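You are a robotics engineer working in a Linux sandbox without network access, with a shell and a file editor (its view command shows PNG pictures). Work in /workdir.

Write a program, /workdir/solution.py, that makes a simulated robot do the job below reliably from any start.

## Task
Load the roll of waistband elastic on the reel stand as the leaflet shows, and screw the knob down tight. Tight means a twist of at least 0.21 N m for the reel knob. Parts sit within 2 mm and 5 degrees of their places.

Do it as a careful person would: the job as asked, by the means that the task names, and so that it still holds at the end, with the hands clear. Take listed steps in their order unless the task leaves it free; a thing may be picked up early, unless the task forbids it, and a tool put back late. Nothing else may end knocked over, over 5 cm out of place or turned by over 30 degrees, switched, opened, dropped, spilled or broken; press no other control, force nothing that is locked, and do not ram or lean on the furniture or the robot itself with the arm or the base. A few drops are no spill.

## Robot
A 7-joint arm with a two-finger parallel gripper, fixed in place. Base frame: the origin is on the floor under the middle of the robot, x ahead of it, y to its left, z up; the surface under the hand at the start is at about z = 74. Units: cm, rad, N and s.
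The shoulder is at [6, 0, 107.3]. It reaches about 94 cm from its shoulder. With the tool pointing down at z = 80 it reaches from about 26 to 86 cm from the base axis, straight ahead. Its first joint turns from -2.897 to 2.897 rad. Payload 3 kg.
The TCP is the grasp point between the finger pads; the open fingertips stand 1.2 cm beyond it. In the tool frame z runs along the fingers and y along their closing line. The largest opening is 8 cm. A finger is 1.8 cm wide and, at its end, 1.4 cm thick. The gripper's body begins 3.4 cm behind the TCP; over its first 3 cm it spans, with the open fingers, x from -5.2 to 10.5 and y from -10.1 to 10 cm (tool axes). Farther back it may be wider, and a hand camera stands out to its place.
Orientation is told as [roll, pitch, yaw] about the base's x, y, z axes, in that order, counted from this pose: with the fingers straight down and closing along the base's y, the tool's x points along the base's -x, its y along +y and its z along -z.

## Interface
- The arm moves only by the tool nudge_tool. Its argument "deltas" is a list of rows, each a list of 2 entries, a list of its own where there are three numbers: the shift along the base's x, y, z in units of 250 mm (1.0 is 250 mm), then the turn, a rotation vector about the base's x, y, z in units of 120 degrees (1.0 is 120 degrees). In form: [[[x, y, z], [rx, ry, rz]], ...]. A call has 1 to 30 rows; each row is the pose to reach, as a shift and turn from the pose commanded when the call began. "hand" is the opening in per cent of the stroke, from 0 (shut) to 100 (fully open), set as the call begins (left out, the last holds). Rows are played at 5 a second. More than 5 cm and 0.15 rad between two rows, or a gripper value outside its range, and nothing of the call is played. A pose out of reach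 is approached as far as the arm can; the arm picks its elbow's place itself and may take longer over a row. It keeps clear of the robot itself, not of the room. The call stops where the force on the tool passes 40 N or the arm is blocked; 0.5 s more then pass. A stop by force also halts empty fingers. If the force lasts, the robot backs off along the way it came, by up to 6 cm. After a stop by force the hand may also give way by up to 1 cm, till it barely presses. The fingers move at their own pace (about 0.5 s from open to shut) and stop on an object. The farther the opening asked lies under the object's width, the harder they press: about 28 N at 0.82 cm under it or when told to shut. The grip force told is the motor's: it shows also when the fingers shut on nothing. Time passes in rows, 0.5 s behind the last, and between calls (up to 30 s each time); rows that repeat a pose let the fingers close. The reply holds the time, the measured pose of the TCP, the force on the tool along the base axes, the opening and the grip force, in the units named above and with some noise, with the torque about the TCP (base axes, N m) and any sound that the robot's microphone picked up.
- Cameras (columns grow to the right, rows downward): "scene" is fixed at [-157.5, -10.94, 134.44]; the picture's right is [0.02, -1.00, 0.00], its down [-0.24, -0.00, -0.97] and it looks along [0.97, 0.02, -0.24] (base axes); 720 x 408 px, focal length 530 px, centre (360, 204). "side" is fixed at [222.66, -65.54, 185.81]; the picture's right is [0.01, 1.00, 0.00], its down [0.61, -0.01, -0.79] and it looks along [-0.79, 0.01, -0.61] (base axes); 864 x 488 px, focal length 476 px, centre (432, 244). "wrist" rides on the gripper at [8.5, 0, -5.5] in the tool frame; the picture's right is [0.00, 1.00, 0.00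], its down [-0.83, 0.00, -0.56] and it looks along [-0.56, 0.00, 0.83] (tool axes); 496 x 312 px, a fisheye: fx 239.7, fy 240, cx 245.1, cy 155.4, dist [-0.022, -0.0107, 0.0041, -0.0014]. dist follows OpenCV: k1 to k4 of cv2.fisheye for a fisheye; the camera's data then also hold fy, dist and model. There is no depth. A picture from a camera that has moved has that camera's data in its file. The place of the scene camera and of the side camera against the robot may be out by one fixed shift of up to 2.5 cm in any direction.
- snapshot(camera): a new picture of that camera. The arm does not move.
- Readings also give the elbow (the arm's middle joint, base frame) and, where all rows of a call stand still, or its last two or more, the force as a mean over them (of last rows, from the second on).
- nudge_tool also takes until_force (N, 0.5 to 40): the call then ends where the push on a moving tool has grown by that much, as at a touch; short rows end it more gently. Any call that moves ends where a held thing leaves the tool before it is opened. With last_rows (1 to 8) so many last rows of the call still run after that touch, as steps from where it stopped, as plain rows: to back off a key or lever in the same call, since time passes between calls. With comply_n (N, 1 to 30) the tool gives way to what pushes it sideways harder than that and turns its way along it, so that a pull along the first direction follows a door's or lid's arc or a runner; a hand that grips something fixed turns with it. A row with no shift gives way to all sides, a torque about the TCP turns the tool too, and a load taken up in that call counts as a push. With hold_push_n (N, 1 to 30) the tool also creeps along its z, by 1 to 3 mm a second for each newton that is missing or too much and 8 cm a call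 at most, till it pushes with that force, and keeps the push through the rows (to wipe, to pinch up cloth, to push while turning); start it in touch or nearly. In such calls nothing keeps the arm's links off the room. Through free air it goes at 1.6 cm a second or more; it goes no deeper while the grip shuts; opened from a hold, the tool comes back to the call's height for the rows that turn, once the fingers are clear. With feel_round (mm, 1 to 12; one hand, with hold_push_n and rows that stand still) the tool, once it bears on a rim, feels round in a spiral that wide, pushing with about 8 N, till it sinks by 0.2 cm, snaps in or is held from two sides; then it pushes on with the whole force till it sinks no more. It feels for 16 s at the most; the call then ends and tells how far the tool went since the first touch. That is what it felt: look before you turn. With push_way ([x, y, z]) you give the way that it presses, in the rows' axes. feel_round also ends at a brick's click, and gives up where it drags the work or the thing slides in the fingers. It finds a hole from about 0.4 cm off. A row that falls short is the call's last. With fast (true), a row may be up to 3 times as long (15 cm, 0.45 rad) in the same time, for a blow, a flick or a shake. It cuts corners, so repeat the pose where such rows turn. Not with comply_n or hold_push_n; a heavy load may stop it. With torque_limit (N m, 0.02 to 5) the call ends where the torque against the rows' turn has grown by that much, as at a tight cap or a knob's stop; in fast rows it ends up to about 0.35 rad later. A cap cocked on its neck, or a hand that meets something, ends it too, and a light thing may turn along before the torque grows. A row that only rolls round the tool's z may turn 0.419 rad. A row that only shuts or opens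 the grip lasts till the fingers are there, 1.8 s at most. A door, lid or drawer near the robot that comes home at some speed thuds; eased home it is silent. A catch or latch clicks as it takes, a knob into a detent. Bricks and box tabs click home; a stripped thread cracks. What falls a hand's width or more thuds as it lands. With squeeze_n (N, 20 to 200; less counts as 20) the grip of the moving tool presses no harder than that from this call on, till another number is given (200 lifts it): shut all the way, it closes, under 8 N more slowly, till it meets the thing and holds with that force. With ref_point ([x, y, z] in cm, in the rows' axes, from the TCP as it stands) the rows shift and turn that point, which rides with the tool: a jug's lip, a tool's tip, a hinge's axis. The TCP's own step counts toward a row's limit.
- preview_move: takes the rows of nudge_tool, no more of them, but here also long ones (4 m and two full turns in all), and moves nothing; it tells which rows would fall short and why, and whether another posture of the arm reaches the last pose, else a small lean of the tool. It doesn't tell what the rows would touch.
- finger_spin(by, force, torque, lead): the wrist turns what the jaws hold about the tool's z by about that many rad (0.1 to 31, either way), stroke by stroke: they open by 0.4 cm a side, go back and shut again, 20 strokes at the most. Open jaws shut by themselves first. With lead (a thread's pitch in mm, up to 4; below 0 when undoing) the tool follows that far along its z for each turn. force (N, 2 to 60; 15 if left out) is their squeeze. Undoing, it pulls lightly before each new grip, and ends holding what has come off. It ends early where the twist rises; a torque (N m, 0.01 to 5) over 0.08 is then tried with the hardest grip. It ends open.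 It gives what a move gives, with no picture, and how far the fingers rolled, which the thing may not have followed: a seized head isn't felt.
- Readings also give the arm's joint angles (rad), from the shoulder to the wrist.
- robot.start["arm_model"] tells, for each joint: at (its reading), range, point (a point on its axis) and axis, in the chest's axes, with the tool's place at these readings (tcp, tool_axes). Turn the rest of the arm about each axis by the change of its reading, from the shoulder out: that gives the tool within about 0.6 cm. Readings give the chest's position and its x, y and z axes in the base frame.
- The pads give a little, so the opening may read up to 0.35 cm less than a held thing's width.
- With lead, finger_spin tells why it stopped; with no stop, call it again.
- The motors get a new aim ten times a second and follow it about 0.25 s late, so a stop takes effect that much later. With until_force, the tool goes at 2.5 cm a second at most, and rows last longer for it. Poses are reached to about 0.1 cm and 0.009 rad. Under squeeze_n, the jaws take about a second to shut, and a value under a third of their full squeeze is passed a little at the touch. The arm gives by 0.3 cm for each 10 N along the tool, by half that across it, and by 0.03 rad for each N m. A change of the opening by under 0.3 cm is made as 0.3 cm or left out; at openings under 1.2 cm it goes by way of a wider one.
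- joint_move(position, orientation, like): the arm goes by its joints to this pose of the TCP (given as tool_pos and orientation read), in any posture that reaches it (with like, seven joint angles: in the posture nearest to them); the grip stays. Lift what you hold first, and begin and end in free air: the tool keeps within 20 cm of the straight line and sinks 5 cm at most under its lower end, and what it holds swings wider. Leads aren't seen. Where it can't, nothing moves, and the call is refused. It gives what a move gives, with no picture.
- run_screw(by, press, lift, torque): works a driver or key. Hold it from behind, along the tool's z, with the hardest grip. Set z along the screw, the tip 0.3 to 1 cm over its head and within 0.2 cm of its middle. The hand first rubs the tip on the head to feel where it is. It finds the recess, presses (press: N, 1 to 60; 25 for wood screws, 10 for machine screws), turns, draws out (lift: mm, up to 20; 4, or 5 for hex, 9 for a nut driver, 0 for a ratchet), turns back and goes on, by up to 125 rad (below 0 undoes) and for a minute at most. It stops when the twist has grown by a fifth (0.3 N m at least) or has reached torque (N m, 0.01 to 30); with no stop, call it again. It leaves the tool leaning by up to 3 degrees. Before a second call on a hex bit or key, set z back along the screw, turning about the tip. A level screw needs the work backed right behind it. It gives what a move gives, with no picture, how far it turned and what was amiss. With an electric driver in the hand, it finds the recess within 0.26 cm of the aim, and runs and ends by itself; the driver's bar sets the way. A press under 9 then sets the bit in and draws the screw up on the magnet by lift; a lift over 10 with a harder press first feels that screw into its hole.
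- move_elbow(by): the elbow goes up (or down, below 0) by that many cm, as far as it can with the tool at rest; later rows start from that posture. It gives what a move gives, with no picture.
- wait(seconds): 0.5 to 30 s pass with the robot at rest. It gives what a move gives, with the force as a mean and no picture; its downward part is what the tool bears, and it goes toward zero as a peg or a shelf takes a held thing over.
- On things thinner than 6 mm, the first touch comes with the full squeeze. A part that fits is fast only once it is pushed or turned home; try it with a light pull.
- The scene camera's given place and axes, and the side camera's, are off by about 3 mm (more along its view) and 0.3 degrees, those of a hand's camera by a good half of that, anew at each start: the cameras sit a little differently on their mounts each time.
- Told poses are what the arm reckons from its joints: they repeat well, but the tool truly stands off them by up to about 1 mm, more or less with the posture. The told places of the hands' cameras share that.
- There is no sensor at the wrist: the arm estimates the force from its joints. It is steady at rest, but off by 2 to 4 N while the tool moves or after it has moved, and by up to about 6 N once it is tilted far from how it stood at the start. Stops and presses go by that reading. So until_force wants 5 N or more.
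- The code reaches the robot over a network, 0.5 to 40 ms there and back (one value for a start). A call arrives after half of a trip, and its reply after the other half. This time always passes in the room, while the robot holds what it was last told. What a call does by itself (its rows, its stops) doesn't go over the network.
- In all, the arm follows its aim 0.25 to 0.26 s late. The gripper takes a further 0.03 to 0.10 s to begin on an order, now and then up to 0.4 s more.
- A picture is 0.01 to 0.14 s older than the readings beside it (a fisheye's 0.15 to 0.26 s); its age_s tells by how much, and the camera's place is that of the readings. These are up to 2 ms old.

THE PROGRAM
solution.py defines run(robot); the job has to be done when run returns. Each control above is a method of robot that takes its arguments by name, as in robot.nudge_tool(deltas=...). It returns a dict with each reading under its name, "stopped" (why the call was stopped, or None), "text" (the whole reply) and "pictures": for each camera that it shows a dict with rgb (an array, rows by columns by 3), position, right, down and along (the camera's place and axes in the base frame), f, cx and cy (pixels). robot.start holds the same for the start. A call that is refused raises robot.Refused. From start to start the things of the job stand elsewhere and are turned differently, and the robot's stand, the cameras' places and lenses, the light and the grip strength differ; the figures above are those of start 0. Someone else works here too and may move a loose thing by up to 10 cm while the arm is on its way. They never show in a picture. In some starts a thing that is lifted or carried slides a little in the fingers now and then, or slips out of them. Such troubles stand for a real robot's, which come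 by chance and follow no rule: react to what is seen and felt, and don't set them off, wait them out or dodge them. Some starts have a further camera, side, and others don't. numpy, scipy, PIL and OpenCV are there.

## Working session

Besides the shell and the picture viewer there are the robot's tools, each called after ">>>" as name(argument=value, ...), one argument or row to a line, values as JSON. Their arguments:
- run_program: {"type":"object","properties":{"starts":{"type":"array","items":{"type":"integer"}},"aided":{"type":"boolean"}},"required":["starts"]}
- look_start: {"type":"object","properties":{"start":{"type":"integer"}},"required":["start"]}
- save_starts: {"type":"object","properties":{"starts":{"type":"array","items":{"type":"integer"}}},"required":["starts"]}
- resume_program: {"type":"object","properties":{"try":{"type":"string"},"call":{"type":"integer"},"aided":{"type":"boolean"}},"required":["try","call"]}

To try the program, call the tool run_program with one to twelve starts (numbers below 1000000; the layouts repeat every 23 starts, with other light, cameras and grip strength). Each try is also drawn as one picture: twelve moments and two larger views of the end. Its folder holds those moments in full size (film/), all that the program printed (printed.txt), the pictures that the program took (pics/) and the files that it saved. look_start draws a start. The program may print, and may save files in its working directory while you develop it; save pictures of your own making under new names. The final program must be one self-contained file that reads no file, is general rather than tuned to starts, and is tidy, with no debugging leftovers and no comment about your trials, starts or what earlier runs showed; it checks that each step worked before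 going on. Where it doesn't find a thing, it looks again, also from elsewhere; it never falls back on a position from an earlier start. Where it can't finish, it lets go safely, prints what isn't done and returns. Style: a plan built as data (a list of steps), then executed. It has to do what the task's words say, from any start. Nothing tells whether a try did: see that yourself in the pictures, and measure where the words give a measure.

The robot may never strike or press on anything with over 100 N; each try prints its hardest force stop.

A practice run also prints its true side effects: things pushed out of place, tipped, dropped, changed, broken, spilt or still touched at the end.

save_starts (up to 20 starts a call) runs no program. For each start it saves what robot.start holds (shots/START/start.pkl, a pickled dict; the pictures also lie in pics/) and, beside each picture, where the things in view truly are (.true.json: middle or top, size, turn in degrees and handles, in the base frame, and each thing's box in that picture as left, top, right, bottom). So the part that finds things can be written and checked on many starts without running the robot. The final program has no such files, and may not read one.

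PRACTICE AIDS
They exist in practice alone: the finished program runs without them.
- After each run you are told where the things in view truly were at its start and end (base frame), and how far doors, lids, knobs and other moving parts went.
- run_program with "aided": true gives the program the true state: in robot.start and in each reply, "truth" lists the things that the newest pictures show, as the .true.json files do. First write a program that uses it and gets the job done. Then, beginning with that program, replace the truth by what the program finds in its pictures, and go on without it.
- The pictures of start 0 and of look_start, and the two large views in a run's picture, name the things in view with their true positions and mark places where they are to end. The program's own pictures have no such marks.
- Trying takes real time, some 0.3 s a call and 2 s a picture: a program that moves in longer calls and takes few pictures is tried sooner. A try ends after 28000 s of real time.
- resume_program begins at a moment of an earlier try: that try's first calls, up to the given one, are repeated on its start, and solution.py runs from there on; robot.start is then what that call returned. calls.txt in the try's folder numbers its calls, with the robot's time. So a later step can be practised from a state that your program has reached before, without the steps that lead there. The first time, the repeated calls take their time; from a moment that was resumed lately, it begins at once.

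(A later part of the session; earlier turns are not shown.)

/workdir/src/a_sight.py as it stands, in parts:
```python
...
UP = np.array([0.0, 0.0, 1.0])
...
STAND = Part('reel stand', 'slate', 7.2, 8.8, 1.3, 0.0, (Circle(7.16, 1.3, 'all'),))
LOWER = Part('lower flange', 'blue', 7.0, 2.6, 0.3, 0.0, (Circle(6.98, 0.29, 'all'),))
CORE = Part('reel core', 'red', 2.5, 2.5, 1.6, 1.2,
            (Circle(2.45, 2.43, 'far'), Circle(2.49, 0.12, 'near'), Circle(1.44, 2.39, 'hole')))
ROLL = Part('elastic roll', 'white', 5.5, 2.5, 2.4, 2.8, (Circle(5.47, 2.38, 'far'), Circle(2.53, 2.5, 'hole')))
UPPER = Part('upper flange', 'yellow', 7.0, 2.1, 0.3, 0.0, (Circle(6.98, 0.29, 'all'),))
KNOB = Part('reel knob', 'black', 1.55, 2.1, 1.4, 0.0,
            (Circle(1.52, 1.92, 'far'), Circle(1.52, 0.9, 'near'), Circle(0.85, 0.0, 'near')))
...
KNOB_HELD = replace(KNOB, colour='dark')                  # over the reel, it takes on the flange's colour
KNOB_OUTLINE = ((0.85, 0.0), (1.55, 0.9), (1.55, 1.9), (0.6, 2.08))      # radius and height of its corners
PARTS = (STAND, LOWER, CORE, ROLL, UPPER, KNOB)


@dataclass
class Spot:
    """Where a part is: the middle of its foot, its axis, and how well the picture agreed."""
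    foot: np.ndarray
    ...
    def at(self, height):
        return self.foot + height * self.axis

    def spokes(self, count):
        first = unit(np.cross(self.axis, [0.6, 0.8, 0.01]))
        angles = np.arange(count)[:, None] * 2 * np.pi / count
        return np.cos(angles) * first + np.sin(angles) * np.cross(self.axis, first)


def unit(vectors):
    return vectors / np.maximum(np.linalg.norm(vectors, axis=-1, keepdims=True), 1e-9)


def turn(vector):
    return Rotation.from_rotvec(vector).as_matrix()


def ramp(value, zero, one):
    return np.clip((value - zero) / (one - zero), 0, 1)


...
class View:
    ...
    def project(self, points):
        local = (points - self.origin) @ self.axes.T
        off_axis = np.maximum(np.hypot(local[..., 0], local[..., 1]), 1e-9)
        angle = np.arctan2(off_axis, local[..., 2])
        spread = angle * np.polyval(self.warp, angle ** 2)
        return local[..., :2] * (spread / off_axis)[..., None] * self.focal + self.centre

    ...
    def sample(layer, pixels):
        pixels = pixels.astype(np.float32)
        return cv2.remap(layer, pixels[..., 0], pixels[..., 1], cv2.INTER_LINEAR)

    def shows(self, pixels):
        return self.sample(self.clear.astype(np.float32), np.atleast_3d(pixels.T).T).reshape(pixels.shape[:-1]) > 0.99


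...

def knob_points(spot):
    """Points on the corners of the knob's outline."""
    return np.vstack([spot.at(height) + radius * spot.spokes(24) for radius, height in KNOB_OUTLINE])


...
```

```bash
cd /workdir && cat src/b_arm.py; cat runs/054_start3014/printed.txt; cat runs/054_start3014/calls.txt | head -120
```

```text
# ---------------------------------------------------------------- moving

SHOULDER = np.array([6.0, 0.0, 107.3])
DOWN = np.diag([-1.0, 1.0, -1.0])       # the tool's axes with the fingers straight down


@dataclass
class Pose:
    """The TCP and the tool's axes, as columns."""
    point: np.ndarray
    axes: np.ndarray

    def shifted(self, by):
        return Pose(self.point + by, self.axes)

    def drawn_back(self, distance):
        return self.shifted(-distance * self.axes[:, 2])

    def at_height(self, z):
        return self.shifted((z - self.point[2]) * UP)

    def to_base(self, spot):
        return Spot(self.point + self.axes @ spot.foot, self.axes @ spot.axis)

    def to_tool(self, spot):
        return Spot((spot.foot - self.point) @ self.axes, spot.axis @ self.axes)

    def in_reach(self, spare=0.8):
        """The wrist lies 21 cm behind and 8.8 cm beside the TCP, at most 71.9 cm from the shoulder."""
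        arm = self.point - SHOULDER
        along = arm @ self.axes[:, 2]
        return np.hypot(along - 21.0, np.sqrt(arm @ arm - along ** 2) - 8.8) < 71.9 - spare


def bearing(point):
    """Direction and level distance of a point from the shoulder."""
    x, y = point[:2] - SHOULDER[:2]
    return np.arctan2(y, x), np.hypot(x, y)


def point_at(direction, distance, z):
    return np.array([SHOULDER[0] + distance * np.cos(direction), SHOULDER[1] + distance * np.sin(direction), z])


def posed(point, spin=0.0, lean=0.0, tip=0.0):
    """Fingers down, camera toward the robot; then tipped camera up, spun about the plumb line, and leaned outward."""
    return Pose(point, turn(bearing(point)[0] * UP) @ turn([0, -lean, 0]) @ turn(spin * UP) @ DOWN @ turn([0, tip, 0]))


def path(start, end, pace, eased):
    """Poses from start to end, round the shoulder, so that the wrist never passes its stop."""
    ends = []
    for pose in (start, end):
        twist = Rotation.from_matrix(posed(pose.point).axes.T @ pose.axes).as_rotvec()
        ends.append(np.r_[bearing(pose.point), pose.point[2], twist])
    change = ends[1] - ends[0]
    length = np.linalg.norm([change[0] * max(ends[0][1], ends[1][1]), change[1], change[2]])
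    angle = abs(change[0]) + np.linalg.norm(change[3:])
    count = int(np.ceil(max(length / pace, angle / 0.095, 1)))
    poses = []
    for share in np.arange(1, count + 1) / count:
        state = ends[0] + change * (share * share * (3 - 2 * share) if eased else share)
        point = point_at(*state[:3])
        poses.append(Pose(point, posed(point).axes @ turn(state[3:])))
    return poses


class Arm:
    """The robot's controls, in poses."""

    def __init__(self, robot):
        self.robot = robot
        self.reading = robot.start
        self.aim = self.pose
        self.camera_error = np.zeros(3)

    @property
    def pose(self):
        axes = Rotation.from_euler('xyz', self.reading['orientation']).as_matrix() @ DOWN
        return Pose(np.array(self.reading['tool_pos'], float), axes)

    @property
    def gap(self):
        return self.reading['finger_gap']

    def rows(self, poses):
        return [[list((pose.point - self.aim.point) / 25.0),
                 list(Rotation.from_matrix(pose.axes @ self.aim.axes.T).as_rotvec() / np.radians(120))]
                for pose in poses]

    def meets_body(self, goal):
        """Whether the robot's own body bars the direct way to the goal."""
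        rows = self.rows(path(self.aim, goal, 6.0, False)[:30])
        return "robot's body" in self.robot.preview_move(deltas=rows)['text']

    def play(self, poses, **options):
        """One call through these poses. True if it got to the last."""
        self.reading = self.robot.nudge_tool(deltas=self.rows(poses), **options)
        shift = np.linalg.norm(self.pose.point - poses[-1].point)
        twist = Rotation.from_matrix(self.pose.axes.T @ poses[-1].axes).magnitude()
        stopped = bool(self.reading['stopped'])
        self.aim = self.pose if stopped or shift > 0.2 or twist > 0.014 else poses[-1]
        return not stopped and shift < 1.2

    def move(self, *goals, pace=3.0, rest=2, eased=True, **options):
        """Go through the goals and stand still for some rows. True if it got there."""
        poses = [pose for ends in zip((self.aim,) + goals, goals) for pose in path(*ends, pace, eased)]
        poses += [goals[-1]] * rest
        return all(self.play(poses[first:first + 30], **options) for first in range(0, len(poses), 30))

    def creep(self, goal, pace=0.3, rest=1, force=7):
        """Go slowly and stop at a touch. True if there was none."""
        return self.move(goal, pace=pace, rest=rest, eased=False, until_force=force)

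    def open_to(self, width):
        self.play([self.aim], hand=min(width / 8.0, 1.0) * 100)

    def shut(self):
        self.play([self.aim] * 3, hand=0)

    def press(self, push):
        """Go along the fingers until the hand bears on something with this force."""
        self.play([self.aim] * 8, hold_push_n=push)
        self.aim = self.pose

    def ease_off(self, height):
        """Take the push off, and rise to this height if the hand is lower."""
        self.play([self.aim.drawn_back(0.4)] * 2)
        self.aim = self.pose
        if self.aim.point[2] < height:
            self.move(self.aim.at_height(height), rest=1)

    def feel_for_hole(self, push):
        """Push lightly and feel round for the hole. True if the held part sank in, or is held sideways."""
        touch = self.pose.point
        self.play([self.aim] * 3, hold_push_n=push, feel_round=4)
        self.aim = self.pose
        return 'sank' in (self.reading['stopped'] or '') or np.linalg.norm((self.pose.point - touch)[:2]) < 0.2

    def drag(self, by, push):
        """Press on what is under the fingertips, and slide it a short, level way."""
        self.press(push)
        goal = self.pose.point + by
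        for _ in range(4):
            left = (goal - self.pose.point) * [1, 1, 0]
            if left @ unit(by) > 0.03:
                self.play([self.aim.shifted(left)] * 3, hold_push_n=push)

    def screw(self, angle, torque, pitch):
        """Turn what is between the jaws, stroke by stroke. True if the twist rose to the torque."""
        self.reading = self.robot.finger_spin(by=angle, force=15, torque=torque, lead=float(np.sign(angle) * pitch))
        self.aim = self.pose
        return 'torque asked' in (self.reading['stopped'] or '')

    def roll(self, angle):
        """Roll the hand a little clockwise. Gives the torque against that, which scatters from move to move."""
        self.play([Pose(self.aim.point, self.aim.axes @ turn(angle * UP))] * 2)
        return self.reading['torque'][2]

    def look(self):
        picture = dict(self.robot.snapshot(camera='wrist')['pictures']['wrist'])
        axes = np.array([picture['right'], picture['down'], picture['along']])
        picture['position'] = picture['position'] + self.camera_error @ axes
        return View(picture, self.pose.point, self.pose.axes, self.gap)
Done: bring the hand forward.
Done: find the parts.
Done: check the hand camera.
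Done: measure the stand.
Done: put the lower flange on the spindle.
Trying again: the reel core is not in the jaws.
Trying again: the reel core is not in the jaws.
Stopped: the reel core was not found. Not done: put the core over its hub; put the roll over the core; centre the roll; put the upper flange on; screw the knob down tight; take the hand clear and check the reel.
1 0.1 s preview_move
2 3.6 s nudge_tool
3 4.7 s nudge_tool
4 4.7 s snapshot
5 12.4 s nudge_tool
6 12.4 s snapshot
7 14.5 s nudge_tool
8 14.5 s snapshot
9 18.0 s nudge_tool
10 18.0 s snapshot
11 23.8 s nudge_tool
12 23.8 s snapshot
13 28.1 s nudge_tool
14 28.2 s snapshot
15 31.5 s nudge_tool
16 31.5 s snapshot
17 33.3 s nudge_tool
18 33.4 s snapshot
19 36.9 s nudge_tool
20 36.9 s snapshot
21 38.5 s nudge_tool
22 43.8 s nudge_tool
23 43.8 s snapshot
24 45.1 s nudge_tool
25 45.1 s snapshot
26 50.8 s nudge_tool
27 50.8 s snapshot
28 51.9 s nudge_tool
29 53.8 s nudge_tool
30 54.9 s nudge_tool
31 55.0 s snapshot
32 57.1 s nudge_tool
33 57.2 s snapshot
34 60.7 s nudge_tool
35 60.7 s snapshot
36 64.3 s nudge_tool
37 64.3 s snapshot
38 65.9 s nudge_tool
39 68.8 s nudge_tool
40 69.7 s nudge_tool
41 70.6 s nudge_tool
42 71.7 s nudge_tool
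43 71.7 s snapshot
44 73.5 s nudge_tool
45 73.6 s snapshot
46 82.0 s nudge_tool
47 82.0 s snapshot
48 85.5 s nudge_tool
49 85.5 s snapshot
50 87.1 s nudge_tool
51 88.5 s nudge_tool
52 89.5 s nudge_tool
53 90.4 s nudge_tool
54 95.3 s nudge_tool
55 95.3 s snapshot
56 97.3 s nudge_tool
57 97.3 s snapshot
58 100.3 s nudge_tool
59 100.3 s snapshot
60 103.5 s nudge_tool
61 103.5 s snapshot
62 108.1 s nudge_tool
63 108.1 s snapshot
64 111.6 s nudge_tool
65 111.6 s snapshot
66 114.7 s nudge_tool
67 114.8 s snapshot
68 117.6 s nudge_tool
69 117.6 s snapshot
70 121.1 s nudge_tool
71 121.1 s snapshot
72 124.9 s nudge_tool
73 124.9 s snapshot
74 126.3 s nudge_tool
75 127.4 s nudge_tool
76 128.5 s nudge_tool
```

```bash
cd /workdir && sed -n 262,445p src/c_job.py
```

```text
    def track_stand(self, view):
        """Measure the stand by the topmost wide rim on it. False if it is not where it was."""
        rim = [part for part in self.stack if part.radius > 6][-1]
        for part in self.stack[self.stack.index(rim) + 1:]:
            view.hide_part(part, self.seat_of(part))
        spot = measure([view], rim, self.seat_of(rim), 0.8, (1.0, 0.01, 0.002))
        if spot.quality < 0.5 or apart(spot, self.known[STAND]) > 1.0:
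            return False
        self.stand_is_under(rim, spot)
        return True

    def find_stand(self):
        """Find the stand anew, with an empty hand or past a held part."""
        top = [part for part in self.stack if part.radius > 5][-1]
        if not self.held:
            self.spin = 0.0
            self.find(top)
            self.stand_is_under(top, self.known[top])
            return
        for pose in self.lookouts(top):
            self.carry(pose)
            spot = self.sight(self.look(), top)
            if spot:
                self.stand_is_under(top, spot)
                return
        raise Setback('the stand does not show past the held part')

    def measure_stand(self):
        self.spin = 0.0
        self.find(STAND)

    # ---- picking up

    def obstacles(self, part, view):
        """What lies about a part: the stack, and the loose parts near it, also as this view shows them."""
        found = self.reel()
        for other in PARTS:
            if other is not part and other not in self.stack and other in self.known:
                if apart(self.known[other], self.known[part]) < other.radius + 18.0:
                    found += [(other, spot) for spot in (self.known[other], self.sight(view, other)) if spot]
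        return found

    def plan_grasp(self, part, obstacles):
        """The grasp in reach that keeps the hand clearest and holds the part straightest: (pose, spin)."""
        fitting, spot = FITTINGS[part], self.known[part]
        fingers = finger_points(fitting.opening)
        floor = part.face if part.radius > 6 else 0.0
        tilt = turn(np.cross(UP, spot.axis))
        wanted = -np.pi / 2 if fitting.offset else 0.0
        options = []
        for spin in np.radians(np.arange(-105, 106, 15)):
            wall = np.copysign(fitting.offset, spin) * (tilt @ posed(spot.foot, spin).axes[:, 1])
            for lean in np.arange(fitting.lean, 0.46, 0.015):
                axes = tilt @ posed(spot.foot, spin, lean).axes
                sunk = -(fingers @ axes.T @ spot.axis).min()
                pose = Pose(spot.at(max(fitting.grip, floor + sunk + 0.15)) + wall, axes)
                if pose.in_reach():
                    break
            skew, rock = np.abs(np.arcsin(spot.axis @ axes[:, :2]))
            if not pose.in_reach() or rock > fitting.rock:
                continue
            cost = 0.2 * abs(spin - wanted) + 2 * lean + 1.5 * (skew > fitting.skew)
            options.append((cost + 4 * crowding(pose, fitting.opening, obstacles), spin, pose))
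        if not options:
            raise Stuck(f'the {part.name} is out of reach')
        _, spin, pose = min(options, key=lambda option: option[0])
        return pose, spin

    def confirm(self, part, views):
        """Take one more picture of a part on the way to it. Gives how far all of them move its grip."""
        view, last = self.look(), self.known[part]
        alone = measure([view], part, last, 0.4, (0.3, 0.1, 0.02))
        if alone.quality < (0.35 if part is KNOB else 0.6) or apart(alone, last) > 0.5:
            raise Setback(f'the {part.name} is no longer where it was')
        views.append(view)
        self.known[part] = measure(views, part, last, 0.2, (1.0, 0.5, 0.01 if part is KNOB else 0.1))
        return self.known[part].at(FITTINGS[part].grip) - last.at(FITTINGS[part].grip)

    def pick(self, part, view):
        """Take the part that was just measured in this view."""
        fitting, views = FITTINGS[part], [view]
        grasp, self.spin = self.plan_grasp(part, self.obstacles(part, view))
        self.travel(Pose(self.arm.aim.point, grasp.axes), grasp.drawn_back(4.5), hand=fitting.opening / 8 * 100)
        for least in (0.0, 0.15):
            change = self.confirm(part, views)
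            grasp = grasp.shifted(change)
            if np.linalg.norm(change) >= least and not self.arm.creep(grasp, pace=0.4, rest=2):
                raise Setback(f'the fingers met something on the way to the {part.name}')
        self.arm.shut()
        self.laid_out.setdefault(part, self.known[part].foot)
        if apart(self.known[part], self.known[STAND]) > STAND.radius + part.radius or part not in self.taken_at:
            self.taken_at[part] = grasp
        lying = self.arm.pose.to_tool(self.known[part])
        kept = [1, bool(fitting.offset), 1]      # the jaws centre and square up what they take across its middle
        axis = unit(lying.axis * kept)
        self.held, self.hold = part, Spot(lying.at(fitting.grip) * kept - fitting.grip * axis, axis)
        self.check_grip()

    def held_spot(self):
        return self.arm.pose.to_base(self.hold)

    def check_grip(self):
        part = self.held
        if not -1.3 < self.arm.gap - FITTINGS[part].width < 0.6:
            self.known[part], self.held = Spot(np.r_[self.held_spot().foot[:2], TABLE], UP), None
            raise Setback(f'the {part.name} is not in the jaws')

    # ---- carrying and putting on

    def carry(self, *goals):
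        arrived = self.arm.move(*goals, pace=2.0, hand=0)
        self.check_grip()
        if not arrived:
            raise Setback('the arm was stopped on its way')

    def holding_at(self, height):
        """The pose that holds the part upright on the spindle's axis, with its foot at this height."""
        foot = self.on_stand(height).foot
        axes = posed(foot, self.spin).axes
        lean = np.cross(axes @ self.hold.axis, UP)
        axes = turn(unit(lean) * np.arcsin(np.linalg.norm(lean))) @ axes
        pose = Pose(foot - axes @ self.hold.foot, axes)
        if not pose.in_reach(spare=0.0):
            raise Stuck('the spindle is out of reach')
        return pose

    def lifted_to(self, z):
        """The pose straight over this one at which the held part's lowest edge is at least this high."""
        spot = self.held_spot()
        edge = (spot.foot + self.held.radius * spot.spokes(24))[:, 2].min()
        return self.arm.aim.shifted(max(z - edge, 0.0) * UP)

    def bring_over_stand(self):
        """Carry the part low to the stand's side, then up and over the spindle."""
        away = (self.held_spot().foot - self.known[STAND].foot) * [1, 1, 0]
        spare = np.linalg.norm(away) - self.held.radius - STAND.radius - 1.5
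        goals = [self.lifted_to(TABLE + OVER)]
        if spare > 1.5:
            low = self.lifted_to(TABLE + 5.0)
            goals = [low] + [pose.shifted(-spare * unit(away)) for pose in (low, goals[0])]
        self.carry(*goals, self.holding_at(OVER))

    def measure_hold(self, view):
        """See how the held part lies in the jaws now."""
        part, sway = (KNOB_HELD, (0.03, 0.3, 0.003)) if self.held is KNOB else (self.held, (0.5, 0.5, 0.1))
        spot = max((measure([view], part, self.held_spot(), reach, sway) for reach in (0.3, 1.0)),
                   key=lambda spot: spot.quality)
        if spot.quality < 0.35:
            raise Setback(f'the {part.name} lies askew in the jaws')
        self.hold = self.arm.pose.to_tool(spot)
        view.hide_part(part, spot)

    def line_up(self, height):
        """Hold the part over the spindle with its foot at this height, by sight."""
        for leeway in (0.08, 0.08, 0.1, 0.12, 0.15, 0.2, 0.3):
            view = self.arm.look()
            self.measure_hold(view)
            if not self.track_stand(view):
                self.carry(self.lifted_to(TABLE + OVER))
                self.find_stand()
                self.carry(self.holding_at(OVER))
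                continue
            spot, goal = self.held_spot(), self.holding_at(height)
            miss = self.on_stand(height).foot - spot.foot
            across, there = np.linalg.norm(miss[:2]), abs(miss[2]) < 0.25
            if there and across < leeway and spot.axis[2] > np.cos(0.04):
                return
            if there:
                goal = goal.shifted(0.5 * (self.arm.aim.point - self.arm.pose.point))
            level = [goal.at_height(max(self.arm.aim.point[2], goal.point[2]))] if across > 0.3 else []
            self.carry(*level, goal)
        raise Setback(f'the {self.held.name} does not line up with the spindle')

    def foot_height(self):
        return self.held_spot().foot[2] - self.known[STAND].foot[2]

    def lower(self, pace):
        """Let the part down toward its seat, as far as it goes and the hand has room. True without a touch."""
        fitting = FITTINGS[self.held]
        drop = min(self.foot_height() - fitting.seat - 0.05,
                   self.arm.pose.point[2] - self.known[STAND].foot[2] - fitting.lowest)
        arrived = drop < 0.1 or self.arm.creep(self.arm.aim.shifted(-drop * UP), pace)
        self.check_grip()
```

```bash
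cd /workdir && ls runs/054_start3014 runs/054_start3014/pics | head -120; sed -n 76,140p runs/054_start3014/calls.txt; cat mk.sh dev/hook.py dev/sum.sh dev/sheet.py dev/exp_drop.py; nproc
```

```text
runs/054_start3014:
calls.txt
film
film.png
pics
printed.txt
solution.py

runs/054_start3014/pics:
000_scene.json
000_scene.png
000_side.json
000_side.png
000_wrist.json
000_wrist.png
004_wrist.json
004_wrist.png
007_wrist.json
007_wrist.png
009_wrist.json
009_wrist.png
012_wrist.json
012_wrist.png
015_wrist.json
015_wrist.png
017_wrist.json
017_wrist.png
020_wrist.json
020_wrist.png
022_wrist.json
022_wrist.png
025_wrist.json
025_wrist.png
029_wrist.json
029_wrist.png
031_wrist.json
031_wrist.png
034_wrist.json
034_wrist.png
038_wrist.json
038_wrist.png
041_wrist.json
041_wrist.png
043_wrist.json
043_wrist.png
046_wrist.json
046_wrist.png
053_wrist.json
053_wrist.png
055_wrist.json
055_wrist.png
058_wrist.json
058_wrist.png
060_wrist.json
060_wrist.png
068_wrist.json
068_wrist.png
070_wrist.json
070_wrist.png
072_wrist.json
072_wrist.png
075_wrist.json
075_wrist.png
078_wrist.json
078_wrist.png
080_wrist.json
080_wrist.png
083_wrist.json
083_wrist.png
085_wrist.json
085_wrist.png
088_wrist.json
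088_wrist.png
090_wrist.json
090_wrist.png
76 128.5 s nudge_tool
#!/bin/bash
cd /workdir; cat src/a_sight.py src/b_arm.py src/c_job.py > solution.py
for f in "$@"; do cat $f >> solution.py; done
python3 -c "import ast;ast.parse(open('solution.py').read())"


import pickle as _pk, builtins as _b, sys as _sys, traceback as _tb
_LOG = open('log.txt', 'w'); _T = {}; _N = [0]; _JOB = [None]
def _log(*a): _b.print(*a, file=_LOG, flush=True)
def print(*a):
    _log('PRINT', *a)
    if not str(a[0]).startswith('Done: '): _b.print(*a)
np.set_printoptions(precision=2, suppress=True)
def _who():
    f = _sys._getframe(2); names = []
    while f and len(names) < 9:
        if f.f_code.co_name not in ('<genexpr>', '<listcomp>', 'play', 'move', 'call', 'run', '_run'): names.append(f.f_code.co_name)
        f = f.f_back
    return '<'.join(names[:3])
_KNOWN = ('stopped', 'text', 'clock', 'tool_pos', 'orientation', 'force', 'torque', 'finger_gap', 'grasp_force', 'joint angles', 'elbow', "joints allow a turn about the tool's z of", 'chest position', 'chest axes', 'truth', 'pictures', 'mean force')
class _Robot:
    def __init__(s, r): s._r = r; s.start = r.start; s.Refused = r.Refused; s.last = r.start; s.truth(r.start, 'start')
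    def truth(s, r, tag):
        for t in r.get('truth') or []:
            o = _T.get(t['name']); _T[t['name']] = t
            if t['name'] in [p.name for p in PARTS] or 'board' in t['name'] or 'leaflet' in t['name']:
                if o is None or np.abs(np.subtract(o['centre'], t['centre'])).max() > 0.15 or abs(o['tilt'] - t['tilt']) > 1:
                    rel = ''
                    if _JOB[0] and _JOB[0].held and _JOB[0].held.name == t['name']:
                        p = Pose(np.array(s.last['tool_pos']), Rotation.from_euler('xyz', s.last['orientation']).as_matrix() @ DOWN); rel = 'in hand %s' % ((t['centre'] - p.point) @ p.axes)
                    _log('      TRUE', t['name'], t['centre'], 'tilt', t['tilt'], 'yaw', t['yaw'], t['foot_top_z'], rel)
    def __getattr__(s, name):
        def call(**kw):
            r = getattr(s._r, name)(**kw); who = _who()
            if name == 'snapshot':
                j = _JOB[0]
                _pk.dump(dict(pic=r['pictures'][kw['camera']], truth=r.get('truth'), state={k: v for k, v in s.last.items() if k != 'pictures'}, err=j.arm.camera_error.copy() if j else None, who=who, held=j.held.name if j and j.held else None), open('snap_%03d.pkl' % _N[0], 'wb'))
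                _log('snap', _N[0], who); _N[0] += 1
            elif 'tool_pos' in r:
                s.last = r
                _log('%.1f' % r['clock'], who, len(kw.get('deltas', [])), {k: (round(v, 2) if isinstance(v, float) else v) for k, v in kw.items() if k != 'deltas'}, r['tool_pos'], r['orientation'], 'F', r['force'], 'Mz', r['torque'][2], 'gap', r['finger_gap'], 'STOP %s' % r['stopped'] if r['stopped'] else '', {k: v for k, v in r.items() if k not in _KNOWN} or '')
            s.truth(r, name)
            return r
        return call
_measure = measure
def measure(views, part, guess, *a, **k):
    m = _measure(views, part, guess, *a, **k); t = _T.get(part.name)
    _log('   fit', part.name, _who.__call__() if 0 else _sys._getframe(1).f_code.co_name, len(views), m.foot, 'tilt', np.degrees(m.axis[:2]), 'q %.2f' % m.quality, 'moved', m.foot - guess.foot, 'err %s' % (m.at(part.height / 2) - [*t['centre'][:2], np.mean(t['foot_top_z']) if not t['tilt'] else t['centre'][2]]) if t else '')
    return m
_init = Job.__init__
def _init2(self, robot): _init(self, robot); _JOB[0] = self
Job.__init__ = _init2
_run = run
def run(robot):
    try: _run(_Robot(robot))
    except Exception: _log(_tb.format_exc()); raise
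    _log('camera error', _JOB[0].arm.camera_error)
#!/bin/bash
# summary of logs: prints, stops, final clock
for d in "$@"; do echo "== $d"; awk '/^[0-9]+\.[0-9] /{t=$1} /^PRINT/{ if ($0 !~ /Done:/) print t, $0; else printf "%s ", t} /STOP/ && !/force on the tool changed/ && !/it sank/ {s=$0; sub(/.*STOP/,"",s); print "\n  ", $1, $2, "STOP", substr(s,1,70)} /Traceback|Error/{print}' $d/log.txt; echo; done
import sys, pickle, glob, numpy as np
from PIL import Image
def load(f):
    if f.endswith('.pkl'): return Image.fromarray(pickle.load(open(f,'rb'))['pic']['rgb'])
    return Image.open(f).convert('RGB')
out, cols, scale, rot = sys.argv[1], int(sys.argv[2]), float(sys.argv[3]), int(sys.argv[4])
ims=[load(f) for f in sys.argv[5:]]
ims=[i.rotate(rot).resize((int(i.width*scale),int(i.height*scale)),Image.LANCZOS) for i in ims]
w,h=ims[0].size
W=Image.new('RGB',(w*cols,h*((len(ims)+cols-1)//cols)))
for i,m in enumerate(ims): W.paste(m,((i%cols)*w,(i//cols)*h))
W.save(out)

_lying = knob_lying
def knob_lying(views, middle):
    s = _lying(views, middle); t = _T.get('reel knob')
    _log('   LYING', s and (s.at(1.05).round(2), 'tilt %.0f' % np.degrees(np.arccos(s.axis[2])), 'az %.0f' % np.degrees(np.arctan2(s.axis[1], s.axis[0]))), 'true', t and (t['centre'], t['tilt'], t['yaw']))
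    return s
_RNG = [None]
def _take(self):
    self.pick(KNOB, self.knob_in_the_open()); _log('PRINT taken; true', _T['reel knob']['centre'], _T['reel knob']['tilt'])
    self.carry(self.arm.aim.at_height(CLEAR))
def _drop(self, kind):
    _take(self)
    if _RNG[0] is None: _RNG[0] = np.random.default_rng(int(abs(self.arm.robot.start['tool_pos'][0]) * 100) + SEED)
    g = _RNG[0]; stand = self.known[STAND].foot; home = self.laid_out[KNOB]
    if kind == 'over':
        p, z, tip = stand + np.r_[g.uniform(-5, 5, 2), 0], 86.0, 0.0
    else:
        w = unit((home - stand) * [1, 1, 0]); d = g.uniform(12.5, 24)
        p, z, tip = stand + d * w + np.r_[g.uniform(-1, 1, 2), 0], (81.0 if d > 19 else 84.5), np.radians(g.uniform(-25, 45))
    spin = g.uniform(-1.5, 1.5)
    pose = posed(np.r_[p[:2], z], spin, tip=tip)
    if not pose.in_reach() or crowding(pose, 4.5, [(q, self.seat_of(q)) for q in self.stack]) > 0: pose = posed(np.r_[p[:2], z], 0.0, 0.1)
    self.carry(drawn_in(self.arm.aim), drawn_in(pose), pose.at_height(CLEAR), pose)
    self.known[KNOB], self.held = Spot(np.r_[pose.point[:2], TABLE], UP), None
    self.arm.open_to(5.0); self.arm.move(self.arm.aim.at_height(CLEAR + 2))
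    t = _T['reel knob']; _log('PRINT dropped', kind, 'true', t['centre'], t['tilt'], 'from stand %.1f' % np.linalg.norm((t['centre'] - stand)[:2]))
SEED = 1
PLAN = PLAN[:-2] + list(Step('drop', _drop, (k,)) for k in ('side', 'over', 'side', 'side')) + PLAN[-2:]
2
```

```bash
cd /workdir && python3 dev/sheet.py /tmp/s.png 3 1.0 0 runs/054_start3014/pics/{043,046,053,055,058,060,068,070,072}_wrist.png
```

```text
(no output)
```

View /tmp/s.png

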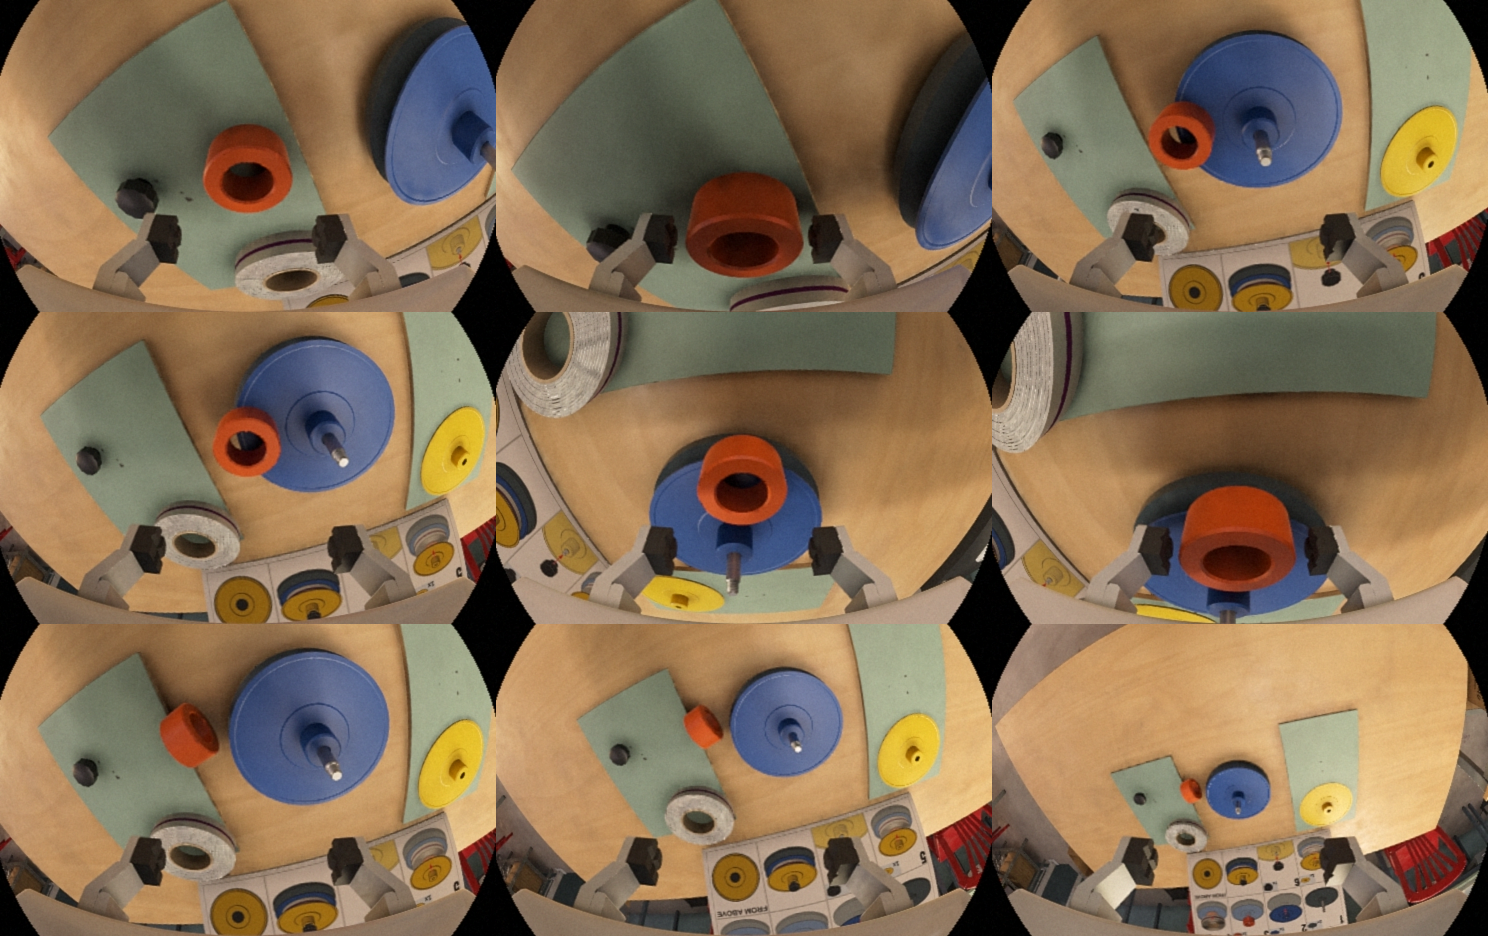

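```bash
cd /workdir && cp -r src src_v1 && cat runs/054_start3014/pics/068_wrist.json && python3 - <<'EOF'
import re
p='src/a_sight.py'; s=open(p).read()
s=s.replace("""KNOB_OUTLINE = ((0.85, 0.0), (1.55, 0.9), (1.55, 1.9), (0.6, 2.08))      # radius and height of its corners
PARTS = (STAND, LOWER, CORE, ROLL, UPPER, KNOB)
""","""PARTS = (STAND, LOWER, CORE, ROLL, UPPER, KNOB)
OUTLINES = {                                              # radius and height of the corners of what may fall over
    CORE: ((2.5, 0.0), (2.5, 2.5)),
    KNOB: ((0.85, 0.0), (1.55, 0.9), (1.55, 1.9), (0.6, 2.08)),
}
""")
i=s.index('def knob_points(spot):')
s=s[:i]+'''def corner_points(part, spot):
    """Points on the corners of a part's outline."""
    return np.vstack([spot.at(height) + radius * spot.spokes(24) for radius, height in OUTLINES[part]])


def outline_pixels(view, part, middle):
    """The pixels, as columns and rows, that make the outline of a part about a point. Specks are left out."""
    rows, columns = np.indices(view.clear.shape)
    centre, scale = view.project(middle), view.focal[0] / np.linalg.norm(view.origin - middle)
    distance = np.hypot(columns - centre[0], rows - centre[1]) / scale
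    if part is KNOB:      # its shadow is black too, but has no sharp edges
        light, ring = view.light, cv2.getStructuringElement(cv2.MORPH_ELLIPSE, (5, 5))
        lightest, darkest = cv2.dilate(light, ring), cv2.erode(light, ring)
        dark = darkest < np.minimum(0.6 * lightest, 1.3 * np.median(light[distance < 1.3]))
        marked = view.clear * (dark & (light < (lightest + darkest) / 2) & (distance < 2.6))
    else:
        coloured = cv2.erode(view.colours[part.colour], np.ones((3, 3), np.uint8)) > 0.99
        marked = view.clear * (coloured & (distance < 2 * part.radius))
    _, labels, boxes, _ = cv2.connectedComponentsWithStats(marked)
    return np.argwhere(marked * (boxes[:, 2:4].max(axis=1) > scale)[labels])[:, ::-1]


def bore_cost(views, spot):
    """Less than nothing where the black bore shows in the knob's foot as it should, more where it does not."""
    cost = 0.0
    for view in views:
        if unit(spot.foot - view.origin) @ spot.axis > 0.5:
            bore_and_rim = view.project(np.vstack([spot.foot, spot.foot + 0.65 * spot.spokes(8)]))
            shades = view.sample(view.light, bore_and_rim[None])[0]
            cost += 0.3 * (ramp(shades[0] / np.median(shades[1:]), 0.55, 0.85) - 0.5)
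    return cost


def fit_outline(views, part, middle):
    """How a part lies about a point, whichever way up, by its outline. Of no quality if it is unseen."""
    angles = np.arange(32) * np.pi / 16
    fan = np.array([np.cos(angles), np.sin(angles)])
    outlines = {}
    for view in views:
        pixels = outline_pixels(view, part, middle)
        if len(pixels) > 60:
            ends = pixels[(pixels @ fan).argmax(axis=0)]
            outlines[view] = np.sum(ends * fan.T, axis=1) + 0.4, view.shows(ends + 2 * fan.T)
    if 2 * len(outlines) < len(views):
        return Spot(middle - part.face * UP, UP, 0.0)

    def placed(x, axis):
        axis = unit(axis + x[3:] @ Spot(middle, axis).spokes(4)[:2])
        return Spot(middle + x[:3] - part.face * axis, axis)

    def misses(x, axis):
        points = corner_points(part, placed(x, axis))
        return np.concatenate([((view.project(points) @ fan).max(axis=0) - reach)[shown]
                               for view, (reach, shown) in outlines.items()] + [x[:3], 8 * x[3:]])

    fallen = [turn(heading * UP) @ turn([0, tilt, 0]) @ UP for heading in angles[::4] for tilt in (0.85, 1.6)]
    fits = []
    for axis in [UP, -UP] + fallen:
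        fit = least_squares(misses, np.zeros(5), args=(axis,), loss='cauchy', max_nfev=25)
        spot = placed(fit.x, axis)
        spot.quality = float(np.sum(1 / (1 + fit.fun[:-5] ** 2)) / (len(angles) * len(outlines)))
        fits.append((fit.cost / len(fit.fun) + (bore_cost(outlines, spot) if part is KNOB else 0.0), spot))
    return min(fits, key=lambda fit: fit[0])[1]
'''
open(p,'w').write(s)
EOF
cat dev/base.py
```

```text
{"position": [27.2, 60.82, 94.28], "right": [-0.9455, 0.3258, -0.0022], "down": [0.2686, 0.7832, 0.5607], "along": [0.1843, 0.5295, -0.828], "f": 239.7, "cx": 245.1, "cy": 155.4, "fy": 240.0, "dist": [-0.022, -0.0107, 0.0041, -0.0014], "model": "fisheye", "age_s": 0.239}import numpy as np, pickle
from scipy.spatial.transform import Rotation as Rot
R0 = np.diag([-1., 1., -1.])
def pose_of(r):
    return np.array(r['tool_pos'], float), Rot.from_euler('xyz', r['orientation']).as_matrix() @ R0
def frame(yaw, lean=0.0, side=0.0):
    return (Rot.from_euler('z', yaw) * Rot.from_euler('y', -lean) * Rot.from_euler('x', side)).as_matrix() @ R0
class Arm:
    def __init__(s, robot):
        s.robot = robot; s.r = robot.start; s.n = 0; s.sync(); s.T = {}; s.upd(robot.start)
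    def upd(s, r):
        for t in r.get('truth') or []: s.T[t['name']] = t
    def sync(s): s.p, s.R = pose_of(s.r)
    def rows(s, p, R, step=4.0, turn=0.12):
        d = np.array(p, float) - s.p
        w = Rot.from_matrix(R @ s.R.T).as_rotvec()
        n = int(max(1, np.ceil(np.linalg.norm(d) / step), np.ceil(np.linalg.norm(w) / turn)))
        return [(d * k / n, w * k / n) for k in range(1, n + 1)]
    def go(s, p, R=None, step=4.0, hold=0, **kw):
        R = s.R if R is None else R
        while True:
            rows = s.rows(p, R, step)
            last = len(rows) + hold <= 30
            rows = rows + [rows[-1]] * hold if last else rows[:26]
            s.r = s.robot.nudge_tool(deltas=[[list(d / 25), list(w / np.radians(120))] for d, w in rows], **kw)
            s.p = s.p + rows[-1][0]; s.R = Rot.from_rotvec(rows[-1][1]).as_matrix() @ s.R
            if s.r['stopped'] or np.linalg.norm(s.p - s.r['tool_pos']) > 0.4 or 'hold_push_n' in kw: s.sync(); break
            if last: break
        s.show('go %s %s' % (np.round(p, 2), kw))
        return s.r
    def show(s, tag):
        s.upd(s.r)
        known = ('stopped', 'text', 'clock', 'tool_pos', 'orientation', 'force', 'torque', 'finger_gap', 'grasp_force', 'joint angles', 'elbow', "joints allow a turn about the tool's z of", 'chest position', 'chest axes', 'truth', 'pictures', 'mean force')
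        print(tag, '->', s.r['tool_pos'], s.r['orientation'], 'F', s.r['force'], 'M', s.r['torque'], 'gap', s.r['finger_gap'], s.r['grasp_force'], 'stop', s.r['stopped'], 't', s.r['clock'], {k: v for k, v in s.r.items() if k not in known})
    def hand(s, cm, n=4, **kw):
        return s.go(s.p, hold=n - 1, hand=cm / 8 * 100, **kw)
    def snap(s, tag='', cam='wrist'):
        r = s.robot.snapshot(camera=cam); s.upd(r)
        pickle.dump(dict(pic=r['pictures'][cam], truth=r.get('truth'), state={k: v for k, v in s.r.items() if k not in ('pictures',)}), open('snap_%03d_%s.pkl' % (s.n, tag), 'wb'))
        s.n += 1
        return r
    def tell(s, *names):
        for n in names: t = s.T[n]; print('   ', n, t['centre'], 'yaw', t['yaw'], 'tilt', t['tilt'], t['foot_top_z'])
```

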